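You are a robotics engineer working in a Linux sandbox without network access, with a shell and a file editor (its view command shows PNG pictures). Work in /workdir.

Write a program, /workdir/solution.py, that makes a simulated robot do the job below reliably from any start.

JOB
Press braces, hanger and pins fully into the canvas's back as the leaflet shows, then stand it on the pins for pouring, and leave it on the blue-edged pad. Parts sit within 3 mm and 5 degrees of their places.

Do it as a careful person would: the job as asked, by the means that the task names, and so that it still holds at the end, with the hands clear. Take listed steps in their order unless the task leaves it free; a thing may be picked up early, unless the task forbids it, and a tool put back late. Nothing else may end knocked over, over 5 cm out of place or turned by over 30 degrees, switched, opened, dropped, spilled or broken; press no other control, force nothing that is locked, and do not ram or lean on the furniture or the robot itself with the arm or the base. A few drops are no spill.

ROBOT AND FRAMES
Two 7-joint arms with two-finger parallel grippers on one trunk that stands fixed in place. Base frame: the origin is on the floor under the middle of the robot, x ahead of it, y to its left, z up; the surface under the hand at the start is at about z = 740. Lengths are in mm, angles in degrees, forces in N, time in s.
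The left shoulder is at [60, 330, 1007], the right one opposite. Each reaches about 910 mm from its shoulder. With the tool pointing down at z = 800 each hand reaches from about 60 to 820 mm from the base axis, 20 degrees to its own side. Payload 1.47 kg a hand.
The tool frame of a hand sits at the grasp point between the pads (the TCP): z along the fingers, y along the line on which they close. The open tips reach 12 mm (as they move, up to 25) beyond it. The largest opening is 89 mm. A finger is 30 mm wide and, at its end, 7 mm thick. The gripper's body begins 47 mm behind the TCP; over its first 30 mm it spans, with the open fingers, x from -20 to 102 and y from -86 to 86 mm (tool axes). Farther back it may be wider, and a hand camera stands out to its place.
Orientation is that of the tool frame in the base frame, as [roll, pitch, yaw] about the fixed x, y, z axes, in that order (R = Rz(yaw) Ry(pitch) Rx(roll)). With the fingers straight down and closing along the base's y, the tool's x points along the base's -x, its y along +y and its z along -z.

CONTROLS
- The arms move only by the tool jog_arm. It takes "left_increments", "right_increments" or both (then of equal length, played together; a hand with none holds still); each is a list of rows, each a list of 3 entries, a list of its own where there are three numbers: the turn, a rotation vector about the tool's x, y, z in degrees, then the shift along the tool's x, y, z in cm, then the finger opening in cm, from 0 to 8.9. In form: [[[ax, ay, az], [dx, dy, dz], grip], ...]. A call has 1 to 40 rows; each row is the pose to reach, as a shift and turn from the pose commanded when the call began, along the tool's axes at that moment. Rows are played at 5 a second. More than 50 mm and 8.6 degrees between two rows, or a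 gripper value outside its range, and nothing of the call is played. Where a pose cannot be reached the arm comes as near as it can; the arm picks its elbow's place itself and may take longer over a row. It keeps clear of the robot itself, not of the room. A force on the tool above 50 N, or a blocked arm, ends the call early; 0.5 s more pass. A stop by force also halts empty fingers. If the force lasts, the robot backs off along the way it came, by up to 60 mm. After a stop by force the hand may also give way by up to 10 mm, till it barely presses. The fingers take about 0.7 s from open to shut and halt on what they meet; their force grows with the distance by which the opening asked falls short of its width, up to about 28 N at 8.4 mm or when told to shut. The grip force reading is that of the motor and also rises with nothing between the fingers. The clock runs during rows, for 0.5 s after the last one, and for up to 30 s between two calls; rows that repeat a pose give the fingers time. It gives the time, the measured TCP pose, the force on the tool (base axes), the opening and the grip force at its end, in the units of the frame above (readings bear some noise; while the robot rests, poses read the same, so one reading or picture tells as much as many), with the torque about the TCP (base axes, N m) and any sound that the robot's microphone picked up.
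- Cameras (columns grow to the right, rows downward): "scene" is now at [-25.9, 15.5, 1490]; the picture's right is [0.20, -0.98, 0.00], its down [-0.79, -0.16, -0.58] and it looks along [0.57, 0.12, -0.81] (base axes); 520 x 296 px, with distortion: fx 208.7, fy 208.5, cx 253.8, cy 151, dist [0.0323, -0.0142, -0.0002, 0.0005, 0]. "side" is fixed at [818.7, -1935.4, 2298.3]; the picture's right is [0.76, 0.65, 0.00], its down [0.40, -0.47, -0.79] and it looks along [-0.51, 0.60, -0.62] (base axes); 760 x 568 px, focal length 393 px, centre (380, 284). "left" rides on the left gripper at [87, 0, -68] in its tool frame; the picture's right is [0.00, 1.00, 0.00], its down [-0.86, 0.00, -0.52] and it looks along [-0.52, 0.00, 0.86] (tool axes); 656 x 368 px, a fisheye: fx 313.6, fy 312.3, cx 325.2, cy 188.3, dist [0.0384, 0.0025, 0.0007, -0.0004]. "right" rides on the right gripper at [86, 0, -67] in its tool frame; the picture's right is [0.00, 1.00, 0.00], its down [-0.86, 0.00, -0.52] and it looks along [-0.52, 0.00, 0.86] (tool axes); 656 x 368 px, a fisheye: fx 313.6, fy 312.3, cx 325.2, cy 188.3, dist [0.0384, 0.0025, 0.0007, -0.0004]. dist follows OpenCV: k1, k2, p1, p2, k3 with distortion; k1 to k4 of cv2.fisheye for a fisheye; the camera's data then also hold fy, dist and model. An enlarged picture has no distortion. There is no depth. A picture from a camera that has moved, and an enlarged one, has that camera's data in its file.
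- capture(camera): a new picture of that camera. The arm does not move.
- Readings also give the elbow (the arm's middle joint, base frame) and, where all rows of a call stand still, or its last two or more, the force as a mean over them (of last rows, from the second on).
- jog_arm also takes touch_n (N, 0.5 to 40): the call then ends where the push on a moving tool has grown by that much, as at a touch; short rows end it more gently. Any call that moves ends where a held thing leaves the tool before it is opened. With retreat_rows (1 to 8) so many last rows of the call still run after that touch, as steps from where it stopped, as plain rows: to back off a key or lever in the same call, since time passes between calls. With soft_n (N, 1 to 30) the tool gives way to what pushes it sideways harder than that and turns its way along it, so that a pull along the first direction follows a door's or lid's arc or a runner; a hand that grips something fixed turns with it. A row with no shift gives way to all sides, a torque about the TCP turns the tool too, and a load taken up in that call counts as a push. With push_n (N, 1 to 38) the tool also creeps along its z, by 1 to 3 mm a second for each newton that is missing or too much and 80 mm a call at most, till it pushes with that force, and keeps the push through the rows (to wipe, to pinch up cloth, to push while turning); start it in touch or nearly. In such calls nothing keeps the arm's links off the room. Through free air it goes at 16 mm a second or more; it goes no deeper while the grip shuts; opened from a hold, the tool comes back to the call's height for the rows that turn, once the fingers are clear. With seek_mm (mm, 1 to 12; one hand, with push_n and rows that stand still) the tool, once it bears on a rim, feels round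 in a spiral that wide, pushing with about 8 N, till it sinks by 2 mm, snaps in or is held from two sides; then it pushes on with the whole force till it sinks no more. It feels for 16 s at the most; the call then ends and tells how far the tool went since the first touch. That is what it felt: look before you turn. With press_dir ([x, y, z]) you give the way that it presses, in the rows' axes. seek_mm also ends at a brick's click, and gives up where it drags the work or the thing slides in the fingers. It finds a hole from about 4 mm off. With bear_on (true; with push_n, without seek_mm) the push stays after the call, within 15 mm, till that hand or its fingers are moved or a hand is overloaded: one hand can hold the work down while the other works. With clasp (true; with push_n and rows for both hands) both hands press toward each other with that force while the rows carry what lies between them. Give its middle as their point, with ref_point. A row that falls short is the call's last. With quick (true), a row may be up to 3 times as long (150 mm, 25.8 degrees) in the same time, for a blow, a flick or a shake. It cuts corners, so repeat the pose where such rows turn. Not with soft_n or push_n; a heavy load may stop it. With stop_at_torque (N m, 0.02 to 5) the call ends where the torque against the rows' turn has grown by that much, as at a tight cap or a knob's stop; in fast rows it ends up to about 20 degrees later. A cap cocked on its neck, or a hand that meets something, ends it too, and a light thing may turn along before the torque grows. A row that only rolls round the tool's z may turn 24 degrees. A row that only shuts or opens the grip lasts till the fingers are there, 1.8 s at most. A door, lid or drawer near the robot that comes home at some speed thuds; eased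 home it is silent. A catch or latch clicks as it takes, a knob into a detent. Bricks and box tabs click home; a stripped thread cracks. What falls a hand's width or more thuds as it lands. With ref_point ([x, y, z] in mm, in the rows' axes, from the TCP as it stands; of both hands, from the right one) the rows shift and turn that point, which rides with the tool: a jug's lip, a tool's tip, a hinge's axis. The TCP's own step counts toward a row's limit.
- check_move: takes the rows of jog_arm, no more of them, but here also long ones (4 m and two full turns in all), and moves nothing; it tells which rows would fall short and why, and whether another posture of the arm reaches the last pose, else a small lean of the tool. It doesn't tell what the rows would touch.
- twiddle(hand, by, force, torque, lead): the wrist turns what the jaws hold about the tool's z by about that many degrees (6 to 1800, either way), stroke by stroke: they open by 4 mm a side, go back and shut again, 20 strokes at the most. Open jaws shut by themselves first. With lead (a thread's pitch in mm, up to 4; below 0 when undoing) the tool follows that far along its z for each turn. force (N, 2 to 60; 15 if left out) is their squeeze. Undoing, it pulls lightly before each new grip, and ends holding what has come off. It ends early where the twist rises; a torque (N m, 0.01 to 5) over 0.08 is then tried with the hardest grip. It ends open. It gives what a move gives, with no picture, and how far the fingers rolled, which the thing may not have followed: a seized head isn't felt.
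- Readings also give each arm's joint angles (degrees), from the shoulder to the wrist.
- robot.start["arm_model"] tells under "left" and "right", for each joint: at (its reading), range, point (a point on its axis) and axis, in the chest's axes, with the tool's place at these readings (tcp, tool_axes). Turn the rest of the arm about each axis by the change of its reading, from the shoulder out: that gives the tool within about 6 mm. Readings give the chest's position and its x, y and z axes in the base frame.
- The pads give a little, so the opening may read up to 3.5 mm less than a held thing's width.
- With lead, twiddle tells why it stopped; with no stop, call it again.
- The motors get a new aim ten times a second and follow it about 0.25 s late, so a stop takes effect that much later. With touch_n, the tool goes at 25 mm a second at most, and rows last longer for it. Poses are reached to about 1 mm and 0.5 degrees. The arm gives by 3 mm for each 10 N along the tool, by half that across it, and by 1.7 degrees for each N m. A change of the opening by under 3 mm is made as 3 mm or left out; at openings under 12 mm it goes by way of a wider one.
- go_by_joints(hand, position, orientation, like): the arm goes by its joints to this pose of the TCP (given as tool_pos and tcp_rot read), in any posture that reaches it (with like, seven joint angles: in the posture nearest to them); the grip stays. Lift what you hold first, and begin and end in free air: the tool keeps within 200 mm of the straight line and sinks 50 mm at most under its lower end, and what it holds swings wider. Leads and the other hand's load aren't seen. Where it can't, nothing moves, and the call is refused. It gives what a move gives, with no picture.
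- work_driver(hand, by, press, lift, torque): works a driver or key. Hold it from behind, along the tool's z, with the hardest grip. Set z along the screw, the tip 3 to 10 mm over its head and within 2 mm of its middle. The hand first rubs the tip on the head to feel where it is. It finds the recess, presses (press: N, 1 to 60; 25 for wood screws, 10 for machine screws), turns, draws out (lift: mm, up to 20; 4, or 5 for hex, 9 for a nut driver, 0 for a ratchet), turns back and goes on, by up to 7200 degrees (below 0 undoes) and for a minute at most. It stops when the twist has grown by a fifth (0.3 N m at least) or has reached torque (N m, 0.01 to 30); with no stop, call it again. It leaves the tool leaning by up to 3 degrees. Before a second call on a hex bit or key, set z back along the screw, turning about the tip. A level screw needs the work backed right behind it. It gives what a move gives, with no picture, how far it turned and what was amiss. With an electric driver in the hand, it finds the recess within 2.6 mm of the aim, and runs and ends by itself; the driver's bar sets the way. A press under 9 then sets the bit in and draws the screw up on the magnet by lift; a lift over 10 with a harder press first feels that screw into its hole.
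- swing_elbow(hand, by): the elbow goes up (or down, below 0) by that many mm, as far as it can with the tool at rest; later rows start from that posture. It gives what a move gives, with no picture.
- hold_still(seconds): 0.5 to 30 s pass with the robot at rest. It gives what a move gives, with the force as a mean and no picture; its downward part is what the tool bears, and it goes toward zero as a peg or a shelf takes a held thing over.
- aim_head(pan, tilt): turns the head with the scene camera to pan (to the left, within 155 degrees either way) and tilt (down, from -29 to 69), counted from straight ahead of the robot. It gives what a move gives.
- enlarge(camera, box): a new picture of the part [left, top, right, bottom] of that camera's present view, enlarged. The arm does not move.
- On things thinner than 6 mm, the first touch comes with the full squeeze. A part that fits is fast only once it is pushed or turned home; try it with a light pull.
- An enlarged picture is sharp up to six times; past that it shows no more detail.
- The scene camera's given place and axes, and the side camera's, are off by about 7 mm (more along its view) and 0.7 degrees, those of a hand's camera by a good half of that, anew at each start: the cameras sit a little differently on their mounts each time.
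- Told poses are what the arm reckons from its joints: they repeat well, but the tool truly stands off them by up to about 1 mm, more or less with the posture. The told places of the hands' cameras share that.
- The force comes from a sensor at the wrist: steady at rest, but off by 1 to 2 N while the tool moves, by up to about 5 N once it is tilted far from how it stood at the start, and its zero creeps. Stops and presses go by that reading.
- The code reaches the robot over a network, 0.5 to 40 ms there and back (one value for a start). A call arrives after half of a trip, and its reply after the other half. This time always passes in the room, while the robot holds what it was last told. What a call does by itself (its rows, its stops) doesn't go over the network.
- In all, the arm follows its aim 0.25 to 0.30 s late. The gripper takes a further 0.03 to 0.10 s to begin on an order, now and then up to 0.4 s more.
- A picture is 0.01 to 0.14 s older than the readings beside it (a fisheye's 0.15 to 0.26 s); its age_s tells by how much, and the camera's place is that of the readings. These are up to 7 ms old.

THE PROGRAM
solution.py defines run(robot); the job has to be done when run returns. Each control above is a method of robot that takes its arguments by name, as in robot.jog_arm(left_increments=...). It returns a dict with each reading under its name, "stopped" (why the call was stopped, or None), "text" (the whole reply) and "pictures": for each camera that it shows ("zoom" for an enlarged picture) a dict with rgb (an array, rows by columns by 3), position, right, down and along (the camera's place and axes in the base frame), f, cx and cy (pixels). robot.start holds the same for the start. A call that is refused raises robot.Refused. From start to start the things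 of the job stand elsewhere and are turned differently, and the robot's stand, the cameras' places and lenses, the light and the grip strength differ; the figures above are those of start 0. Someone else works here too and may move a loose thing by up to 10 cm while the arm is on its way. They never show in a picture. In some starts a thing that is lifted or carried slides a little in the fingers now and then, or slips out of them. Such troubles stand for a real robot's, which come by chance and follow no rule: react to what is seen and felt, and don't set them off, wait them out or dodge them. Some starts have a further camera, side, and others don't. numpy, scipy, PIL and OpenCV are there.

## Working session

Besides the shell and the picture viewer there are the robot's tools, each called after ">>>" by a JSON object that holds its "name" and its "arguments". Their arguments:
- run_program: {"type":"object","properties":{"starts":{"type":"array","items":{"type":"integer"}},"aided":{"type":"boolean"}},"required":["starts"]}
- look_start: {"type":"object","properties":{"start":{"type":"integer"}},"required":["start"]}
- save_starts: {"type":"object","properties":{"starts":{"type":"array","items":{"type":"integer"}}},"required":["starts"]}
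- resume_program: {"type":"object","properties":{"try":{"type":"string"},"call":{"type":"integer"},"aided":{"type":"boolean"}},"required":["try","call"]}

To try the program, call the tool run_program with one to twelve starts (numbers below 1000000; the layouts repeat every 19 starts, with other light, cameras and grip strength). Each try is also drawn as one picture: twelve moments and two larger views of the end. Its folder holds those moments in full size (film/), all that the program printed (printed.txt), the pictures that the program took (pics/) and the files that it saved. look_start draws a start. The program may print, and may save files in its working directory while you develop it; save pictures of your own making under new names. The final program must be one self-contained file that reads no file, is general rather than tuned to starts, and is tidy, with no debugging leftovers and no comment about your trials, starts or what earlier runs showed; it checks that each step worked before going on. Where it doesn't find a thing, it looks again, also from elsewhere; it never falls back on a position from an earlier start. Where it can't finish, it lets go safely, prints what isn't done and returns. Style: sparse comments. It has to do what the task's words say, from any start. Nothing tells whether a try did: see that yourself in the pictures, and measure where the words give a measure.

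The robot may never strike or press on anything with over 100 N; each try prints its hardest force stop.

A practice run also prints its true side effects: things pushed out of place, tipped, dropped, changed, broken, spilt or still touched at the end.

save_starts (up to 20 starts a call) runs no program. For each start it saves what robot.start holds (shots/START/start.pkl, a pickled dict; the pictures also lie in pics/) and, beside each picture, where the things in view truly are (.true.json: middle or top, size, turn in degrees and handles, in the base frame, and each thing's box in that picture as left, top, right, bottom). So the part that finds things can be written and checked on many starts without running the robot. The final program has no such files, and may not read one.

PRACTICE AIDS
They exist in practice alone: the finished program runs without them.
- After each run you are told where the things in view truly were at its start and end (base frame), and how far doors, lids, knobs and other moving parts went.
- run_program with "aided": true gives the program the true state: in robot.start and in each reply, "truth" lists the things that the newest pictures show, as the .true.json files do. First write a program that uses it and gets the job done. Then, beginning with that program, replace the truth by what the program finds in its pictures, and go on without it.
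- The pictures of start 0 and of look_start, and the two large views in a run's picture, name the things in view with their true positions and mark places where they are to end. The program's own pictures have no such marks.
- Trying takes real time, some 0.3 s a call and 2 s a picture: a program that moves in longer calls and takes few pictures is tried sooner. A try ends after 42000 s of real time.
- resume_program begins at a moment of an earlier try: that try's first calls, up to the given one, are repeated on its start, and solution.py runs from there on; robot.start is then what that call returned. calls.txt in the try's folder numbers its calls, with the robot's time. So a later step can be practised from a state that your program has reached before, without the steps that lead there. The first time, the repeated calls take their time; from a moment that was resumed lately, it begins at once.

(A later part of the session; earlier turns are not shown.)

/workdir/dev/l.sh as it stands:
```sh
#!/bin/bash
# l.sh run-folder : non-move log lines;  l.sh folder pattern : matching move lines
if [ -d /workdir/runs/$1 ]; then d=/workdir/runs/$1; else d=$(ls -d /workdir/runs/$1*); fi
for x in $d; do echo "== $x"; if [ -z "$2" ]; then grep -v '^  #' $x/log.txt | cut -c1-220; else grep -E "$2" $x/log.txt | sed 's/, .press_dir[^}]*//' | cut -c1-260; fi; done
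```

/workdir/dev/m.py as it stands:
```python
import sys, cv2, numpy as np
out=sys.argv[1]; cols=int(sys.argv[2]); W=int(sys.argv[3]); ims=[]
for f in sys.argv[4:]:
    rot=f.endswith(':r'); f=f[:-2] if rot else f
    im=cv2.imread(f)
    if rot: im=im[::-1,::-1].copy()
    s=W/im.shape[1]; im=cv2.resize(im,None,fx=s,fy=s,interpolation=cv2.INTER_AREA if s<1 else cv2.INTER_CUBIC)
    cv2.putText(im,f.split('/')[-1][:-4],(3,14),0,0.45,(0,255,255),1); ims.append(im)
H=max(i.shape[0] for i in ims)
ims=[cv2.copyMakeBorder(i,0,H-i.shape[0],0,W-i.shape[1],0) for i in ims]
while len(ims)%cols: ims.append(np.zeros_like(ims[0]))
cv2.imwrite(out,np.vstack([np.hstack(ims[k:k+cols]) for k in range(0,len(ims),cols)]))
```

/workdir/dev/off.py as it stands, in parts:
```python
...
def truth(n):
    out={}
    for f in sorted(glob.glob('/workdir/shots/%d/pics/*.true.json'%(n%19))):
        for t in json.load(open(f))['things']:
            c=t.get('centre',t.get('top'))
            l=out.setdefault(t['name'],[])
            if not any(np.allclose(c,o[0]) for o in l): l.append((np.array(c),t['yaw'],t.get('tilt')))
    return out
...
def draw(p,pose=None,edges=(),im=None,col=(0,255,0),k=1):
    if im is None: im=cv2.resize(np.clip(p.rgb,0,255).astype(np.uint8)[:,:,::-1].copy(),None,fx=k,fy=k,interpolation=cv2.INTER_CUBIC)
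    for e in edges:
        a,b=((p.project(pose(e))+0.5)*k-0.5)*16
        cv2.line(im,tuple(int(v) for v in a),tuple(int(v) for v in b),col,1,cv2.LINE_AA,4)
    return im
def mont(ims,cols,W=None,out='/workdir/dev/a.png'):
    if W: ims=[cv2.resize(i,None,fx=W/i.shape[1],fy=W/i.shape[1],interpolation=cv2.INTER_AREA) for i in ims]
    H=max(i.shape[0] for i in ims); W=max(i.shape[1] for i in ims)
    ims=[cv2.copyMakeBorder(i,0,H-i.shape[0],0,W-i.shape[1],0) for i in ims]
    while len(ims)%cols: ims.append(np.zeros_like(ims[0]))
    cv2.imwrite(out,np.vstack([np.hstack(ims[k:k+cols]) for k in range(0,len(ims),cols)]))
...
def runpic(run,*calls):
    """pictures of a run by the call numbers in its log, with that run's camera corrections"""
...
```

View /workdir/dev/a.png

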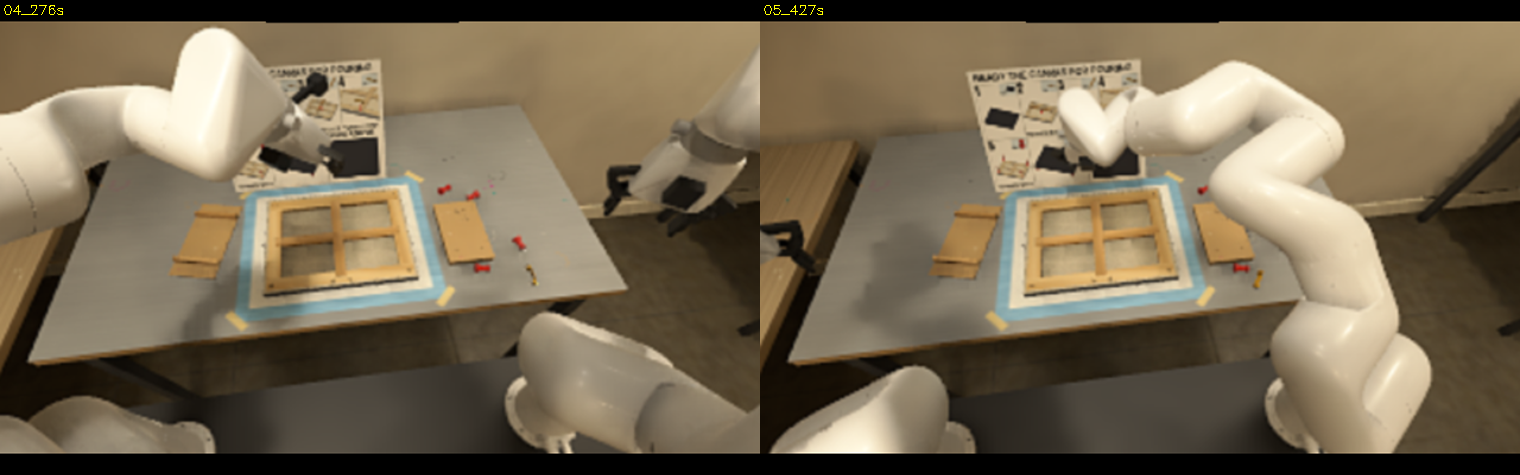

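```bash
cd /workdir; grep -n "pic" runs/033_start9/log.txt | sed -n '60,80p' | cut -c1-120; cat runs/033_start9/printed.txt | tail -20; grep -n -B3 'hanger <\[ 346.7' runs/033_start9/log.txt | cut -c1-160
```

```text
386:  #361 pic {'camera': 'right', 'box': [224, 57, 426, 259]}
392:  #368 pic {'camera': 'right', 'box': [118, 0, 534, 368]}
395:  #372 pic {'camera': 'right', 'box': [158, 35, 496, 323]}
398:  #376 pic {'camera': 'right', 'box': [199, 6, 456, 349]}
406:  #380 pic {'camera': 'right', 'box': [225, 53, 428, 255]}
411:  #385 pic {'camera': 'right', 'box': [224, 55, 426, 258]}
416:  #390 pic {'camera': 'right', 'box': [88, 0, 564, 368]}
419:  #394 pic {'camera': 'right', 'box': [85, 0, 569, 368]}
421:  #397 pic {'camera': 'right', 'box': [104, 0, 549, 368]}
426:  #402 pic {'camera': 'right', 'box': [225, 55, 428, 258]}
428:TROUBLE fitting the hanger the hanger could not be picked up call 402
436:  #411 pic {'camera': 'left', 'box': [144, 5, 505, 353]}
446:  #418 pic {'camera': 'right', 'box': [120, 0, 530, 368]}
449:  #422 pic {'camera': 'right', 'box': [159, 37, 495, 322]}
452:  #426 pic {'camera': 'right', 'box': [198, 5, 454, 348]}
461:  #431 pic {'camera': 'right', 'box': [226, 53, 430, 257]}
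468:  #438 pic {'camera': 'right', 'box': [225, 55, 427, 257]}
474:  #444 pic {'camera': 'right', 'box': [87, 0, 563, 368]}
477:  #448 pic {'camera': 'right', 'box': [84, 0, 569, 368]}
479:  #451 pic {'camera': 'right', 'box': [102, 0, 548, 368]}
484:  #456 pic {'camera': 'right', 'box': [226, 57, 427, 258]}
While fitting the hanger: the hanger slipped in the fingers.
While fitting the hanger: the hanger could not be picked up.
While fitting the hanger: the hanger could not be picked up.
While fitting the hanger: the left hand cannot reach there.
While fitting the hanger: the hanger could not be picked up.
While fitting the hanger: the hanger could not be picked up.
While fitting the hanger: the hanger could not be picked up.
While fitting the hanger: the hanger could not be picked up.
Not done: fitting the hanger, fitting the first pin, fitting the second pin, fitting the third pin, fitting the fourth pin, standing the canvas on its pins.
319-  #290 394s go_ r [355.9, -291.2, 869.9] [-179.9, -25.0, -101.4] F [0.0, -0.1, -0.4] g 88.70 q [-7, -17, 29, 150, -16, 59, 130]   
320-  #291 396s jog r [356.3, -292.0, 835.1] [-180.0, -25.0, -101.9] F [0.0, -0.1, -0.3] g 88.70 q [-9, -11, 30, 152, -20, 53, 136]   
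321-  #293 pic {'camera': 'right', 'box': [225, 55, 428, 257]}
322:hanger <[ 346.7 -337.6  752. ] [ -0.    0.  144.7]> <[ 337.8 -349.8  752. ] [  0.    0.  -32.3]> 0.49 [{'centre': [341.0, -420.0, 837.0], 'yaw': -2.0, 'tilt
```

```bash
cd /workdir/dev; cat > /tmp/t.py <<'E'
from off import *
P=runpic('033_start9',293,418,422,426)
mont([draw(p) for p in P],2,760)
E
PYTHONPATH=. python3 /tmp/t.py
```

```text
Traceback (most recent call last):
  File "/tmp/t.py", line 1, in <module>
    from off import *
  File "/workdir/dev/off.py", line 3, in <module>
    import sol
  File "/workdir/dev/sol.py", line 7, in <module>
    import cv2
ModuleNotFoundError: No module named 'cv2'
```

View /workdir/dev/a.png

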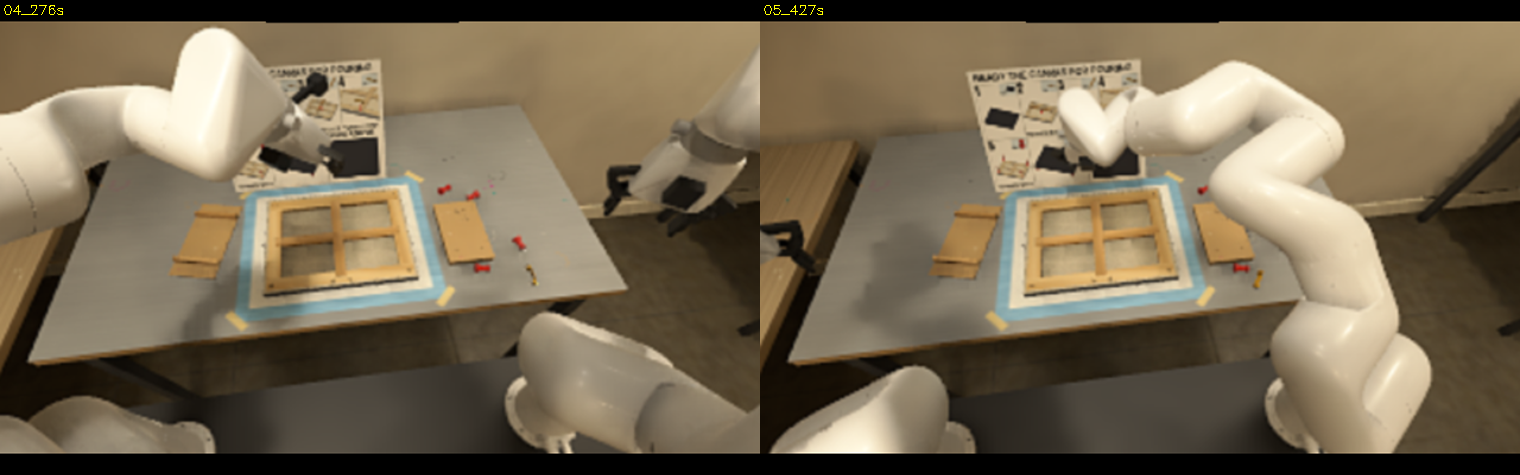

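```bash
cd /workdir/dev; cat > py <<'E'
#!/bin/bash
cd /workdir/dev; PYTHONPATH=/workdir/dev:$PYTHONPATH exec python3 "$@"
E
chmod +x py; ./py /tmp/t.py
```

```text
(no output)
```

View /workdir/dev/a.png

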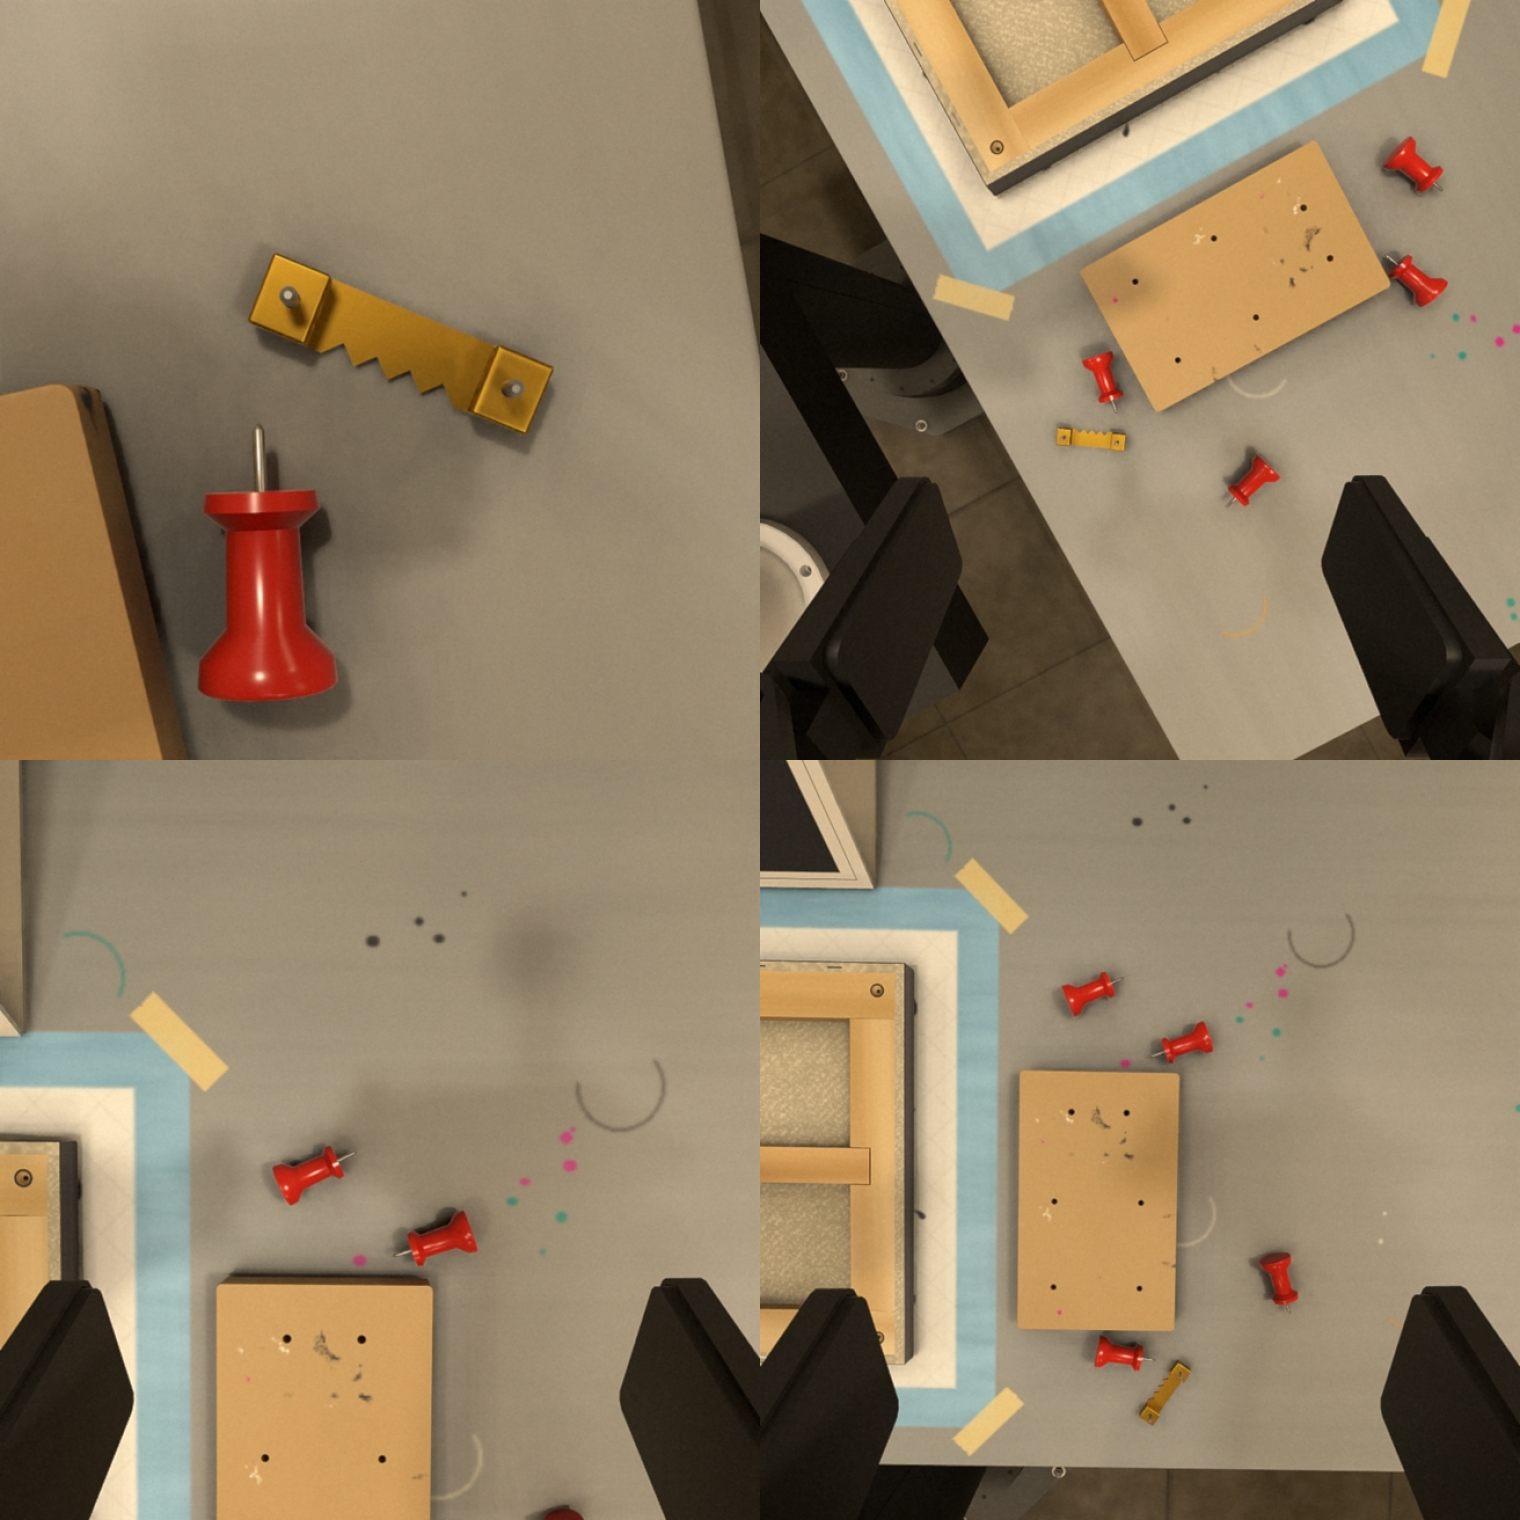

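```bash
cd /workdir; dev/l.sh 033_start6 '#(77[0-7]|81[4-9]|88[3-9]|9(1[5-9]|2[0-9])) |turning'  | cut -c1-250;  dev/l.sh 033_start15 '#(76[7-9]|77[0-3]|79[0-4]|8(2[0-9]|3[0-9])) ' | cut -c1-250
```

```text
== /workdir/runs/033_start6
turning right 85 60 60 3.90 3.41
turning left 85 60 60 4.03 3.36
turning right 85 100 60 4.35 3.42
turning right 85 25 60 2.81 3.41
turning left 85 25 60 3.77 3.29
turning right 76 25 60 2.28 3.48
  #771 pic {'camera': 'right', 'box': [84, 0, 576, 368]}
  #772 1026s jog r [705.5, -106.9, 787.6] [179.8, 0.0, 3.2] F [0.3, -0.6, 0.7] g 56.10 q [10, 56, 15, 64, -14, 62, 22]   stops so far: 1, the hardest at 50 N
  #773 1028s jog r [706.5, -106.4, 767.2] [179.8, 0.0, 3.1] F [0.6, -0.5, 0.5] g 56.10 q [11, 58, 14, 64, -14, 60, 22] {'touch_n': 6.0}  stops so far: 1, the hardest at 50 N
  #774 1033s jog r [707.0, -107.1, 768.3] [-179.9, -0.1, 3.1] F [0.3, -0.9, 3.7] g 37.70 q [10, 58, 14, 64, -14, 60, 22]   stops so far: 1, the hardest at 50 N
  #775 1034s jog r [695.6, -96.1, 824.8] [179.9, -15.6, 3.0] F [0.5, -0.6, 0.3] g 0.00 q [12, 40, 12, 89, -20, 38, 31]  stopped in row 6 (right hand): the held thing left the tool; the commanded pose is now the measured one stops so far: 1, the harde
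  #777 1038s jog r [681.9, -96.7, 873.4] [180.0, -15.6, 3.1] F [0.6, -0.3, 0.3] g 0.00 q [11, 34, 13, 92, -18, 42, 30]   stops so far: 1, the hardest at 50 N
turning right 85 60 60 3.87 3.42
turning left 85 60 60 3.63 3.36
turning right 85 100 0 2.64 4.77
turning right 85 100 60 4.32 3.42
turning right 85 25 60 2.78 3.41
turning left 85 25 60 3.98 3.28
turning right 76 25 60 2.26 3.48
  #814 pic {'camera': 'right', 'box': [85, 0, 576, 368]}
  #815 1098s jog r [704.6, -106.3, 787.6] [179.9, -0.1, 3.0] F [0.6, -0.5, 0.0] g 56.10 q [16, 55, 6, 64, -6, 61, 19]   stops so far: 1, the hardest at 50 N
  #816 1100s jog r [704.2, -105.4, 767.1] [179.9, -0.1, 3.0] F [0.5, -0.1, 0.3] g 56.10 q [16, 56, 6, 65, -6, 59, 19] {'touch_n': 6.0}  stops so far: 1, the hardest at 50 N
  #817 1105s jog r [704.1, -104.8, 768.2] [-179.8, -0.1, 3.2] F [-0.7, -0.3, 2.8] g 37.70 q [16, 56, 6, 65, -6, 59, 19]   stops so far: 1, the hardest at 50 N
  #818 1106s jog r [694.3, -93.9, 825.0] [179.6, -15.7, 3.2] F [0.6, -0.2, 0.6] g 0.00 q [20, 39, 2, 90, -11, 36, 26]  stopped in row 6 (right hand): the held thing left the tool; the commanded pose is now the measured one stops so far: 1, the hardes
turning right 85 60 60 3.85 3.42
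turning left 85 60 60 3.94 3.36
turning right 85 100 0 3.23 4.87
turning right 85 100 60 4.28 3.42
turning right 85 25 60 2.64 3.41
turning left 85 25 60 4.01 3.28
turning right 76 25 60 2.23 3.48
turning right 85 60 60 3.99 3.41
turning left 85 60 60 2.85 3.35
turning right 85 100 60 2.13 3.42
turning left 85 25 0 6.16 3.36
turning right 85 25 60 2.89 3.40
turning left 85 25 60 3.01 3.28
turning right 76 25 60 2.37 3.47
  #883 1214s jog r [706.2, -104.4, 789.6] [180.0, -0.2, 4.7] F [0.7, -0.3, 0.1] g 56.10 q [22, 55, -5, 64, 5, 61, 12]   stops so far: 2, the hardest at 50 N
  #885 1217s jog r [704.1, -107.1, 766.4] [180.0, 0.0, 4.2] F [0.6, -0.7, 0.6] g 56.10 q [22, 56, -5, 65, 5, 59, 12] {'touch_n': 6.0}  stops so far: 2, the hardest at 50 N
  #887 1224s jog r [704.5, -105.4, 768.1] [-179.7, 0.0, 4.4] F [-1.5, 0.1, 3.6] g 37.70 q [22, 56, -5, 65, 5, 59, 12]   stops so far: 2, the hardest at 50 N
  #888 1226s jog r [706.7, -93.9, 824.7] [179.8, -16.2, 4.4] F [-0.2, 0.2, 0.0] g 0.00 q [28, 42, -9, 87, 2, 36, 17]  stopped in row 5 (right hand): the held thing left the tool; the commanded pose is now the measured one stops so far: 2, the hardest
turning left 85 60 60 2.70 3.38
turning right 85 100 60 2.87 3.42
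turning left 85 25 0 5.80 3.39
turning left 85 25 60 2.82 3.29
  #915 1282s jog l [517.1, 142.1, 960.8] [180.0, -85.1, 6.0] F [1.6, -0.1, 0.5] g 56.40 q [119, 72, -73, 156, 36, -34, 54]   stops so far: 2, the hardest at 50 N
  #916 1286s jog l [463.1, 306.4, 968.3] [-179.9, 0.2, 5.5] F [-0.1, -0.4, 0.2] g 56.40 q [116, 26, -120, 129, 24, 68, -11]   stops so far: 2, the hardest at 50 N
  #917 1288s go_ l [406.6, 365.0, 870.0] [174.2, 19.7, 14.1] F [0.1, 0.0, 0.1] g 56.40 q [80, 11, -91, 132, 18, 69, -8]   stops so far: 2, the hardest at 50 N
  #918 1289s go_ l [373.6, 386.1, 874.3] [164.4, 23.3, 16.3] F [-0.1, -0.4, 0.0] g 56.40 q [40, -5, -60, 136, 11, 71, -5]   stops so far: 2, the hardest at 50 N
  #919 1292s go_ l [352.0, 433.7, 936.5] [164.5, 13.5, 22.1] F [0.0, -0.2, 0.3] g 56.40 q [6, -21, -33, 139, 4, 72, -1]   stops so far: 2, the hardest at 50 N
  #920 1294s go_ l [299.5, 499.6, 1007.0] [179.8, 0.1, 35.1] F [0.3, -0.3, -0.1] g 56.40 q [-30, -37, -4, 143, -2, 74, 2]   stops so far: 2, the hardest at 50 N
  #921 1294s jog l [300.6, 500.6, 1006.8] [-179.7, 0.0, 35.1] F [0.2, -0.3, 0.1] g 56.40 q [-30, -37, -4, 142, -3, 74, 2]   stops so far: 2, the hardest at 50 N
  #922 1298s jog r [674.2, 91.5, 1011.5] [150.5, -0.2, 93.2] F [0.0, -0.1, -3.7] g 18.00 q [40, 38, -3, 65, -18, 53, -47]   stops so far: 2, the hardest at 50 N
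  #923 1300s jog r [674.0, 91.5, 992.6] [149.0, 0.3, 93.3] F [0.7, -0.4, -2.8] g 18.00 q [41, 38, -4, 70, -20, 49, -44] {'touch_n': 2.5} stopped in row 5 (right hand): the force on the tool changed by as much as was asked; the commanded pose now lies
  #924 1303s jog r [566.2, 86.6, 920.0] [123.0, -0.3, 93.0] F [0.8, -0.1, -0.5] g 18.00 q [72, 26, -31, 110, -82, 25, 27]   stops so far: 2, the hardest at 50 N
  #926 1307s jog r [565.8, 86.7, 918.7] [122.6, -0.2, 93.0] F [0.2, -0.7, -1.5] g 56.40 q [73, 26, -31, 110, -82, 25, 28]   stops so far: 2, the hardest at 50 N
  #927 1310s jog r [518.9, 82.1, 795.7] [121.9, 0.1, 92.9] F [0.3, -1.0, 0.1] g 56.40 q [78, 38, -31, 113, -98, 27, 56]   stops so far: 2, the hardest at 50 N
  #928 1313s jog r [467.3, 80.5, 821.9] [122.1, 0.2, 93.2] F [0.6, -0.5, 0.0] g 56.40 q [84, 29, -31, 122, -95, 32, 53]   stops so far: 2, the hardest at 50 N
  #929 1314s jog r [466.9, 79.9, 932.6] [122.2, 0.2, 93.3] F [0.4, -0.1, 0.1] g 56.40 q [85, 12, -30, 124, -84, 37, 32]   stops so far: 2, the hardest at 50 N
== /workdir/runs/033_start15
  #767 pic {'camera': 'right', 'box': [85, 0, 568, 368]}
  #768 1006s jog r [593.3, -175.3, 787.8] [-179.7, -0.1, -0.5] F [0.5, 0.3, 1.8] g 56.30 q [14, 30, 2, 108, -1, 42, 18]   
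  #769 1008s jog r [593.6, -176.3, 766.7] [179.7, 0.0, -1.0] F [0.0, 0.3, 2.2] g 56.30 q [14, 32, 2, 108, -2, 40, 18] {'touch_n': 6.0}  
  #770 1013s jog r [593.5, -176.7, 767.9] [-180.0, -0.1, -0.8] F [-0.4, 1.5, 5.9] g 37.60 q [14, 32, 2, 108, -2, 40, 18]   
  #771 1018s jog r [502.8, -112.9, 960.1] [179.2, -76.2, 0.3] F [-0.9, 1.7, 1.8] g 0.00 q [59, -9, -19, 150, -126, 52, 147]  stopped in row 24 (right hand): the held thing left the tool; the commanded pose is now the measured one heard: thud | stoppe
  #773 1022s jog r [453.6, -113.0, 972.5] [179.1, -76.2, 0.4] F [-0.5, 1.3, 2.1] g 0.00 q [61, -18, -14, 158, -118, 56, 141]   
  #790 1043s jog l [469.0, -5.9, 787.5] [-179.9, 0.0, -83.9] F [0.3, 0.1, 0.4] g 56.00 q [32, 26, 8, 114, -5, 40, -41]   
  #791 1044s jog l [468.4, -5.6, 767.0] [-180.0, 0.0, -83.9] F [0.4, 0.2, 0.5] g 56.00 q [32, 28, 8, 115, -6, 37, -40] {'touch_n': 6.0}  
  #792 1050s jog l [468.3, -5.6, 768.1] [-179.9, 0.1, -84.0] F [1.5, 0.5, 3.8] g 37.60 q [32, 28, 8, 115, -6, 37, -40]   
  #793 1052s jog l [396.6, -62.6, 790.0] [179.7, 0.0, -91.1] F [0.1, 0.1, 0.4] g 0.00 q [38, 24, 12, 117, -7, 40, -37]  stopped in row 9 (left hand): the held thing left the tool; the commanded pose is now the measured one stopped in row 9 (left hand
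  #820 1089s go_ l [478.7, 11.3, 1050.7] [179.9, -29.2, -37.2] F [0.3, 0.4, 0.2] g 56.00 q [33, -11, 4, 126, 2, 36, -1]   
  #821 1089s jog l [478.7, 11.3, 1050.8] [179.9, -29.2, -37.2] F [0.2, 0.4, 0.3] g 56.00 q [33, -11, 4, 126, 2, 36, -1]   
  #822 1091s jog l [478.8, 11.2, 1050.8] [-179.6, -28.9, -37.4] F [0.2, 0.3, 0.5] g 88.70 q [33, -11, 4, 126, 1, 36, -1]   
  #824 pic {'camera': 'left', 'box': [147, 2, 507, 350]}
  #825 1102s go_ l [472.5, 320.0, 1032.1] [-179.2, -14.6, -0.7] F [0.0, 0.5, 0.3] g 88.70 q [5, -24, -3, 134, -3, 55, 3]   
  #826 1104s go_ l [299.3, 499.0, 1006.4] [180.0, 0.0, 34.9] F [0.1, 0.0, 0.4] g 88.70 q [-21, -38, -11, 143, -7, 75, 7]   
  #827 1105s jog l [299.8, 500.2, 1006.6] [180.0, 0.0, 35.0] F [0.1, 0.2, 0.3] g 88.70 q [-21, -37, -11, 142, -7, 74, 7]   
  #828 1106s go_ r [482.6, -396.2, 1016.1] [171.9, -5.0, -19.3] F [0.1, -0.1, 1.7] g 0.00 q [14, -12, -17, 122, -14, 68, 22]   
  #829 1108s go_ r [596.2, -176.0, 870.0] [180.0, -0.2, -0.4] F [0.1, -0.3, 1.6] g 0.00 q [15, 22, 2, 104, -1, 53, 17]   
  #830 1109s jog r [597.4, -176.0, 828.8] [-179.9, 0.1, -0.4] F [0.3, -0.1, 2.4] g 0.00 q [15, 26, 2, 106, -1, 48, 17]   
  #832 1113s jog r [596.6, -174.9, 828.0] [-179.9, 0.2, -0.3] F [-0.1, -0.2, 1.9] g 56.00 q [15, 26, 2, 106, -1, 48, 17]   
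  #834 pic {'camera': 'right', 'box': [85, 0, 569, 368]}
  #835 1115s jog r [594.4, -176.5, 787.3] [-179.9, 0.2, -0.8] F [0.0, -0.4, 1.6] g 56.00 q [15, 30, 1, 108, -1, 43, 17]   
  #836 1116s jog r [593.7, -176.6, 766.8] [-179.9, -0.2, -0.8] F [0.4, -0.1, 1.9] g 56.00 q [15, 32, 1, 108, -1, 39, 18] {'touch_n': 6.0}  
  #837 1122s jog r [593.9, -176.6, 768.1] [179.9, -0.1, -0.7] F [-0.8, -1.2, 5.5] g 37.60 q [15, 32, 1, 108, -1, 40, 18]   
  #838 1127s jog r [502.0, -114.1, 959.3] [179.4, -75.7, 0.2] F [-0.7, 0.2, -0.4] g 37.60 q [62, -9, -22, 151, -126, 52, 146]   
```

```bash
cd /workdir; dev/l.sh 033_start8 '#(14[7-9]|150|62[2-7]|78[0-5]|83[0-8]) '  | cut -c1-250;  dev/l.sh 033_start7 '#(77[0-9]|78[0-4]) ' | cut -c1-250
```

```text
== /workdir/runs/033_start8
  #147 197s jog l [636.0, 510.2, 785.9] [179.9, -0.3, -21.9] F [0.0, 0.0, 0.5] g 38.90 q [-16, 38, -2, 94, 2, 48, -41] {'touch_n': 4}  
  #148 200s jog l [635.5, 511.1, 785.6] [-180.0, -0.2, -21.9] F [0.0, 0.0, 0.1] g 24.80 q [-16, 38, -2, 94, 2, 48, -41]   
  #149 201s jog l [608.0, 469.7, 808.8] [179.9, -0.1, -27.2] F [-0.1, 0.1, 0.1] g 0.00 q [-14, 29, -1, 105, 1, 46, -42]  stopped in row 5 (left hand): the held thing left the tool; the commanded pose is now the measured one stopped in row 5 (left han
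  #622 pic {'camera': 'left', 'box': [72, 0, 569, 368]}
  #623 836s jog l [383.8, 237.0, 786.6] [179.8, 0.2, -93.4] F [0.1, -0.2, 0.7] g 55.90 q [26, -3, -10, 156, -2, 28, -76]   stops so far: 1, the hardest at 50 N
  #624 838s jog l [382.7, 236.9, 768.0] [-179.6, -0.2, -92.9] F [0.3, -0.2, 0.8] g 55.90 q [26, 0, -10, 157, 0, 22, -77] {'touch_n': 6.0}  stops so far: 1, the hardest at 50 N
  #625 846s jog l [383.1, 236.9, 768.3] [-179.6, -0.2, -93.3] F [-0.1, 0.0, 0.7] g 37.60 q [26, 0, -10, 157, 0, 22, -78]   stops so far: 1, the hardest at 50 N
  #626 848s jog l [407.2, 169.0, 805.2] [179.8, -0.2, -93.1] F [-0.1, -0.3, 0.2] g 0.00 q [30, 1, -5, 146, 1, 33, -69]  stopped in row 6 (left hand): the held thing left the tool; the commanded pose is now the measured one stops so far: 1, the hardes
  #780 pic {'camera': 'left', 'box': [72, 0, 571, 368]}
  #781 1047s jog l [525.8, 209.6, 787.1] [179.8, -0.3, 0.1] F [-0.3, -0.3, 0.4] g 55.90 q [11, 18, 3, 126, -2, 35, 16]   stops so far: 1, the hardest at 50 N
  #782 1048s jog l [525.6, 209.8, 767.9] [-179.8, 0.3, 0.1] F [-0.1, -0.3, 0.5] g 55.90 q [12, 21, 3, 126, -2, 33, 16] {'touch_n': 6.0}  stops so far: 1, the hardest at 50 N
  #783 1053s jog l [525.6, 209.6, 768.3] [-180.0, 0.1, -0.1] F [-2.2, 0.6, 5.0] g 37.60 q [12, 21, 3, 126, -2, 33, 16]   stops so far: 1, the hardest at 50 N
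  #784 1055s jog l [499.9, 237.2, 804.5] [-179.9, 0.0, -0.1] F [-0.3, -0.2, 0.5] g 0.00 q [10, 12, 2, 132, -1, 36, 13]  stopped in row 5 (left hand): the held thing left the tool; the commanded pose is now the measured one stops so far: 1, the hardes
  #830 1141s jog l [478.1, 128.9, 1013.7] [166.0, -0.2, -90.3] F [-0.1, -0.1, 0.5] g 55.90 q [16, 8, 7, 98, 5, 87, -68] {'touch_n': 6.0}  stops so far: 1, the hardest at 50 N
  #831 1145s jog l [478.9, 129.2, 1013.3] [166.0, -0.1, -89.9] F [2.8, 0.5, 0.4] g 18.00 q [16, 8, 7, 98, 5, 87, -67]   stops so far: 1, the hardest at 50 N
  #832 1148s jog r [446.8, -30.1, 960.5] [179.2, -75.9, 1.0] F [-0.2, 0.3, 0.2] g 55.90 q [97, -6, -39, 147, -109, 62, 142]   stops so far: 1, the hardest at 50 N
  #833 1151s jog r [391.9, -198.1, 973.9] [-179.7, 0.1, 0.0] F [0.1, 0.1, 0.2] g 55.90 q [99, -55, -59, 134, -44, 84, 61]   stops so far: 1, the hardest at 50 N
  #834 1152s go_ r [384.2, -366.7, 991.7] [-179.5, 0.3, -17.4] F [0.4, -0.1, 0.1] g 55.90 q [68, -60, -53, 136, -43, 90, 52]   stops so far: 1, the hardest at 50 N
  #835 1154s go_ r [300.4, -500.2, 1006.7] [-179.9, 0.2, -34.9] F [0.2, -0.1, -0.4] g 55.90 q [35, -62, -46, 139, -39, 93, 41]   stops so far: 1, the hardest at 50 N
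  #836 1155s jog r [300.2, -500.2, 1006.9] [179.7, -0.1, -34.9] F [0.3, 0.2, -0.3] g 55.90 q [35, -62, -46, 139, -40, 93, 42]   stops so far: 1, the hardest at 50 N
  #837 1156s jog l [527.7, 133.6, 1034.0] [-178.8, -0.1, -90.0] F [0.0, -0.3, 0.1] g 0.00 q [16, 5, 7, 101, -1, 74, -66]  stopped in row 6 (left hand): the held thing left the tool; the commanded pose is now the measured one heard: thud | stops so fa
== /workdir/runs/033_start7
  #770 1042s jog r [300.3, -499.8, 1007.3] [-179.9, 0.0, -34.6] F [-0.8, 0.9, 0.9] g 56.00 q [-36, -36, 0, 142, 0, 74, -1]   stops so far: 2, the hardest at 50 N
  #771 1044s go_ r [506.2, -336.0, 1097.6] [-175.2, 4.2, 28.2] F [-0.6, 1.0, 0.4] g 56.00 q [-8, -1, 6, 95, 2, 92, -30]   stops so far: 2, the hardest at 50 N
  #772 1046s go_ r [540.1, -34.7, 1080.9] [-166.1, -0.1, 91.0] F [0.1, 0.6, 0.2] g 56.00 q [25, 35, 7, 48, 3, 109, -59]   stops so far: 2, the hardest at 50 N
  #773 1047s jog r [540.2, -34.8, 1080.9] [-166.1, -0.2, 90.9] F [-0.3, 0.8, 0.4] g 56.00 q [25, 35, 7, 48, 3, 109, -59]   stops so far: 2, the hardest at 50 N
  #774 1048s jog r [531.2, -35.7, 1047.7] [-166.0, 0.4, 90.4] F [-0.3, 0.8, 0.3] g 56.00 q [24, 29, 8, 63, 3, 100, -59]   stops so far: 2, the hardest at 50 N
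  #775 1050s jog r [523.1, -35.6, 1013.3] [-166.1, -0.1, 90.9] F [0.1, 0.8, 0.7] g 56.00 q [24, 26, 8, 73, 4, 93, -60] {'touch_n': 6.0}  stops so far: 2, the hardest at 50 N
  #776 1055s jog r [523.9, -36.3, 1013.3] [-165.5, 0.0, 90.5] F [2.8, 1.3, 0.8] g 18.00 q [24, 27, 8, 73, 4, 94, -60]   stops so far: 2, the hardest at 50 N
  #777 1057s jog l [488.6, 122.8, 958.9] [-179.6, -76.1, 0.3] F [0.6, -1.2, 0.1] g 56.30 q [77, -14, -36, 154, -126, 57, 144]   stops so far: 2, the hardest at 50 N
  #778 1061s jog l [435.1, 291.9, 975.3] [-179.8, 0.2, 0.6] F [0.2, -0.4, 0.1] g 56.30 q [82, -46, -61, 131, -40, 79, 41]   stops so far: 2, the hardest at 50 N
  #779 1062s go_ l [384.2, 415.6, 994.9] [179.0, 0.0, 17.6] F [0.4, -0.3, -0.1] g 56.30 q [51, -49, -50, 136, -35, 82, 36]   stops so far: 2, the hardest at 50 N
  #780 1064s go_ l [299.1, 499.7, 1007.8] [179.9, 0.1, 35.0] F [0.4, -0.3, -0.1] g 56.30 q [16, -49, -37, 141, -27, 83, 28]   stops so far: 2, the hardest at 50 N
  #781 1065s jog l [300.6, 500.4, 1006.8] [-180.0, 0.1, 34.9] F [0.3, -0.4, 0.0] g 56.30 q [16, -49, -38, 141, -28, 82, 28]   stops so far: 2, the hardest at 50 N
  #782 1068s jog r [671.9, 0.8, 1034.0] [147.3, -0.4, 91.1] F [-1.9, 0.5, -0.1] g 0.00 q [31, 23, 1, 87, -24, 44, -45]  stopped in row 13 (right hand): the held thing left the tool; the commanded pose is now the measured one stops so far: 2, the hard
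  #784 1072s jog r [644.9, -0.5, 1078.0] [147.4, -0.7, 91.1] F [-2.2, 0.3, 0.4] g 0.00 q [32, 18, 2, 88, -23, 48, -46]   stops so far: 2, the hardest at 50 N
```

```bash
cd /workdir; dev/l.sh 033_start6 '#(84[5-9]|85[0-6]) |lay out|->' | tail -32 | cut -c1-330; ls runs/033_start6/film; grep -E "b.pad|put_canvas" runs/033_start6/state736.py | cut -c1-200;  python3 dev/m.py dev/a.png 2 760 runs/033_start6/film/09* runs/033_start6/film/10*
```

```text
   -> <[616.7  68.2 758. ] [-0.  -0.  92.7]> [{'centre': [616.0, 69.0, 749.0], 'yaw': 93.0, 'tilt': 0}]
   -> <[654.6 366.3 768.7] [ -0.   -0.  178.2]> [{'centre': [654.0, 366.0, 765.0], 'yaw': -92.0, 'tilt': 0}]
   -> <[617.7  67.9 758. ] [-0.  -0.  92.7]> [{'centre': [617.0, 69.0, 749.0], 'yaw': 93.0, 'tilt': 0}]
   -> <[617.4  66.9 758. ] [-0.  -0.  92.9]> [{'centre': [617.0, 68.0, 749.0], 'yaw': 93.0, 'tilt': 0}]
lay out <[652.9  90.1 758. ] [   0.     0.  -176.9]> 42.45 90.13
   -> <[652.2  88.6 758. ] [  -0.     0.  -177.2]> [{'centre': [651.0, 89.0, 749.0], 'yaw': -177.0, 'tilt': 0}]
lay out <[652.9  90.1 758. ] [   0.     0.  -176.9]> 1.68 0.29
   -> <[651.7  87.6 758. ] [  -0.     0.  -177.1]> [{'centre': [651.0, 89.0, 749.0], 'yaw': -177.0, 'tilt': 0}]
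lay out <[616.9  48.1 758. ] [ 0.   0.  93.1]> 52.61 89.83
   -> <[618.5  46.9 758. ] [-0.  -0.  93.1]> [{'centre': [618.0, 48.0, 749.0], 'yaw': 93.0, 'tilt': 0}]
lay out <[616.9  48.1 758. ] [ 0.   0.  93.1]> 2.01 0.06
   -> <[611.   64.1 758. ] [-0.   0.  92.4]> [{'centre': [610.0, 65.0, 749.0], 'yaw': 93.0, 'tilt': 0}]
lay out <[616.9  48.1 758. ] [ 0.   0.  93.1]> 17.03 0.66
   -> <[616.9  48.3 758. ] [-0.  -0.  93.1]> [{'centre': [616.0, 49.0, 749.0], 'yaw': 93.0, 'tilt': 0}]
lay out <[616.9  48.1 758. ] [ 0.   0.  93.1]> 0.14 0.05
   -> <[613.7  72.1 758. ] [-0.  -0.  91.4]> [{'centre': [613.0, 73.0, 749.0], 'yaw': 92.0, 'tilt': 0}]
lay out <[616.9  48.1 758. ] [ 0.   0.  93.1]> 24.19 1.69
  #845 1147s jog l [578.4, 68.0, 1052.1] [-180.0, -29.1, -26.9] F [0.6, 0.0, 0.4] g 88.70 q [24, 0, 2, 115, 0, 37, 0]   stops so far: 1, the hardest at 50 N
  #847 pic {'camera': 'left', 'box': [145, 9, 502, 346]}
   -> <[617.7  49.3 758. ] [-0.   0.  92.9]> [{'centre': [617.0, 50.0, 749.0], 'yaw': 93.0, 'tilt': 0}]
lay out <[616.9  48.1 758. ] [ 0.   0.  93.1]> 1.43 0.18
  #848 1157s go_ l [498.8, 361.0, 1039.1] [-179.1, -14.9, 4.2] F [0.5, -0.2, 0.0] g 88.70 q [1, -19, -4, 129, -3, 55, 3]   stops so far: 1, the hardest at 50 N
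  #849 1158s go_ l [299.4, 500.5, 1006.0] [179.7, -0.4, 35.1] F [0.1, -0.2, 0.2] g 88.70 q [-22, -38, -10, 143, -6, 74, 6]   stops so far: 1, the hardest at 50 N
  #850 1159s jog l [300.5, 499.7, 1007.1] [-179.5, 0.3, 35.1] F [0.3, -0.1, -0.2] g 88.70 q [-22, -37, -10, 142, -6, 75, 6]   stops so far: 1, the hardest at 50 N
  #851 1161s go_ r [567.9, -400.4, 1015.7] [178.1, 0.1, -15.2] F [0.5, -0.2, 0.1] g 0.00 q [-14, 7, 7, 100, -3, 73, 9]   stops so far: 1, the hardest at 50 N
  #852 1163s go_ r [704.3, -105.4, 870.8] [179.7, -0.1, 2.9] F [0.9, -0.1, 0.5] g 0.00 q [16, 50, 6, 59, -5, 71, 18]   stops so far: 1, the hardest at 50 N
  #853 1165s jog r [707.3, -104.3, 827.0] [-179.9, 0.1, 2.9] F [0.3, -0.4, 0.2] g 0.00 q [16, 53, 6, 61, -5, 66, 18]   stops so far: 1, the hardest at 50 N
  #855 1167s jog r [707.3, -104.5, 826.8] [-179.9, 0.1, 2.9] F [0.5, -0.5, 0.4] g 56.10 q [16, 53, 6, 61, -5, 66, 18]   stops so far: 1, the hardest at 50 N
   -> <[614.3  46.2 758. ] [-0.  -0.  94.4]> [{'centre': [614.0, 47.0, 749.0], 'yaw': 95.0, 'tilt': 0}]
lay out <[616.9  48.1 758. ] [ 0.   0.  93.1]> 3.23 1.29
   -> <[620.9  53.4 758. ] [-0.  -0.  95.9]> [{'centre': [620.0, 54.0, 749.0], 'yaw': 96.0, 'tilt': 0}]
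lay out <[616.9  48.1 758. ] [ 0.   0.  93.1]> 6.63 2.88
00_0s.png
01_49s.png
02_84s.png
03_139s.png
04_223s.png
05_309s.png
06_471s.png
07_614s.png
08_755s.png
09_928s.png
10_1090s.png
11_1331s.png
 b.pad=Pose([685.6948264852824, 61.822811574251766, 739.9999392391096],[[0.9985645928397374, -0.053560749871612856, 0.0], [0.053560749871612856, 0.9985645928397374, 0.0], [0.0, 0.0, 1.0]])
 b.put_canvas(Pose([650.5390023345883, 87.71844922761504, 757.9981218332648],[[-0.998763422845323, 0.049715434080792986, -2.8292282433956162e-05], [-0.04971543426257758, -0.9987634232203972, 5.7582068
```

View /workdir/dev/a.png

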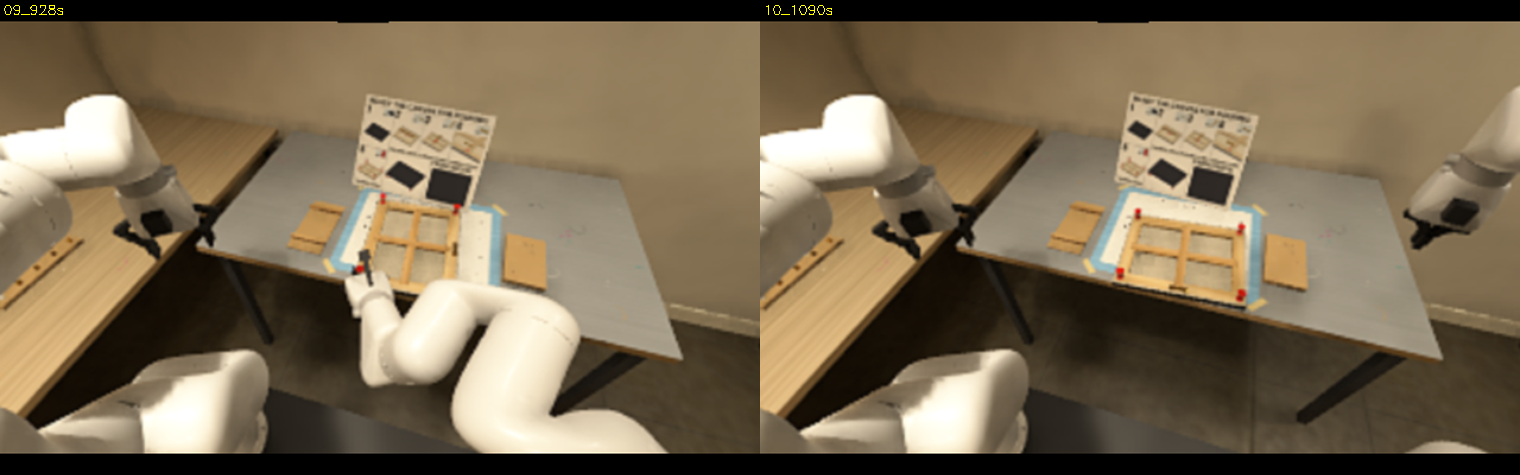

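```bash
cd /workdir; grep -E '#(85[6-9]|86[0-3]) |TROUBLE.*limit' runs/033_start6/log.txt | cut -c1-520; grep -E "^pad" runs/033_start6/log.txt; cd dev; cat > /tmp/t.py <<'E'
from off import *
print(truth(6))
P=runpic('033_start6',771,847)
mont([draw(p) for p in P],2,760)
E
./py /tmp/t.py
```

```text
  #857 pic {'camera': 'right', 'box': [83, 0, 576, 368]}
  #858 1170s jog r [705.9, -104.4, 792.2] [-179.8, -0.3, 2.9] F [0.6, -0.3, 1.8] g 56.10 q [16, 55, 5, 64, -5, 61, 19]   stops so far: 1, the hardest at 50 N
  #860 1172s jog r [704.6, -103.8, 767.7] [-179.9, 0.1, 2.9] F [0.2, -0.5, 0.2] g 56.10 q [16, 57, 5, 64, -5, 59, 19] {'touch_n': 6.0}  stops so far: 1, the hardest at 50 N
  #861 1178s jog r [704.9, -104.2, 768.2] [-179.8, 0.0, 3.0] F [-0.5, -0.8, 2.2] g 37.70 q [16, 57, 5, 64, -5, 59, 19]   stops so far: 1, the hardest at 50 N
  #862 1179s jog r [704.7, -107.3, 789.6] [178.3, -7.0, 2.2] F [1.6, -2.1, -2.5] g 38.40 q [18, 49, 3, 76, -8, 49, 22]  stopped in row 4 (right hand): the force on the tool passed its limit at 50 N (the readings are from after the stop); the commanded pose is now the measured one stops so far: 2, the hardest at 50 N | stopped in row 4 (right hand): the force on the tool passed its limit at 50 N (the readings are from after the stop); the commanded pose is now the measured one
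TROUBLE standing the canvas on its pins the right hand did not get to its place (stopped in row 4 (right hand): the force on the tool passed its limit at 50 N (the readings are from after the stop); the commanded pose is now the measured one) call 862
  #863 1180s jog r [704.6, -103.6, 783.7] [178.9, -5.0, 2.8] F [0.5, -0.5, 0.0] g 0.00 q [18, 51, 4, 73, -7, 52, 21]  stopped in row 1 (right hand): the held thing left the tool; the commanded pose is now the measured one stops so far: 2, the hardest at 50 N | stopped in row 1 (right hand): the held thing left the tool; the commanded pose is now the measured one
pad 0.23 <[715.  60. 740.] [0. 0. 3.]> canvas <[693.1  71.2 758. ] [-0. -0. 92.]> leaflet <[910.8 128.3 740. ] [  0.    0.  -97.2]>
{'blue-edged pad': [(array([705.,  70., 740.]), -90.0, None)], 'pouring canvas': [(array([665.,  78., 749.]), 93.0, 0)], 'long brace': [(array([656., 422., 765.]), -2.0, 0)], 'short brace': [(array([654., 366., 765.]), -92.0, 0)], 'sawtooth hanger': [(array([ 810., -212.,  746.]), 138.0, 90)], 'red push pin': [(array([ 527., -307.,  750.]), -163.0, 86), (array([ 650., -161.,  750.]), 79.0, 85), (array([ 593., -332.,  750.]), -85.0, 86), (array([ 572., -243.,  750.]), -151.0, 86)], 'pin block': [(array([ 677., -234.,  750.]), -93.0, 0)], 'brace rest': [(array([655., 394., 750.]), -92.0, 0)]}
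```

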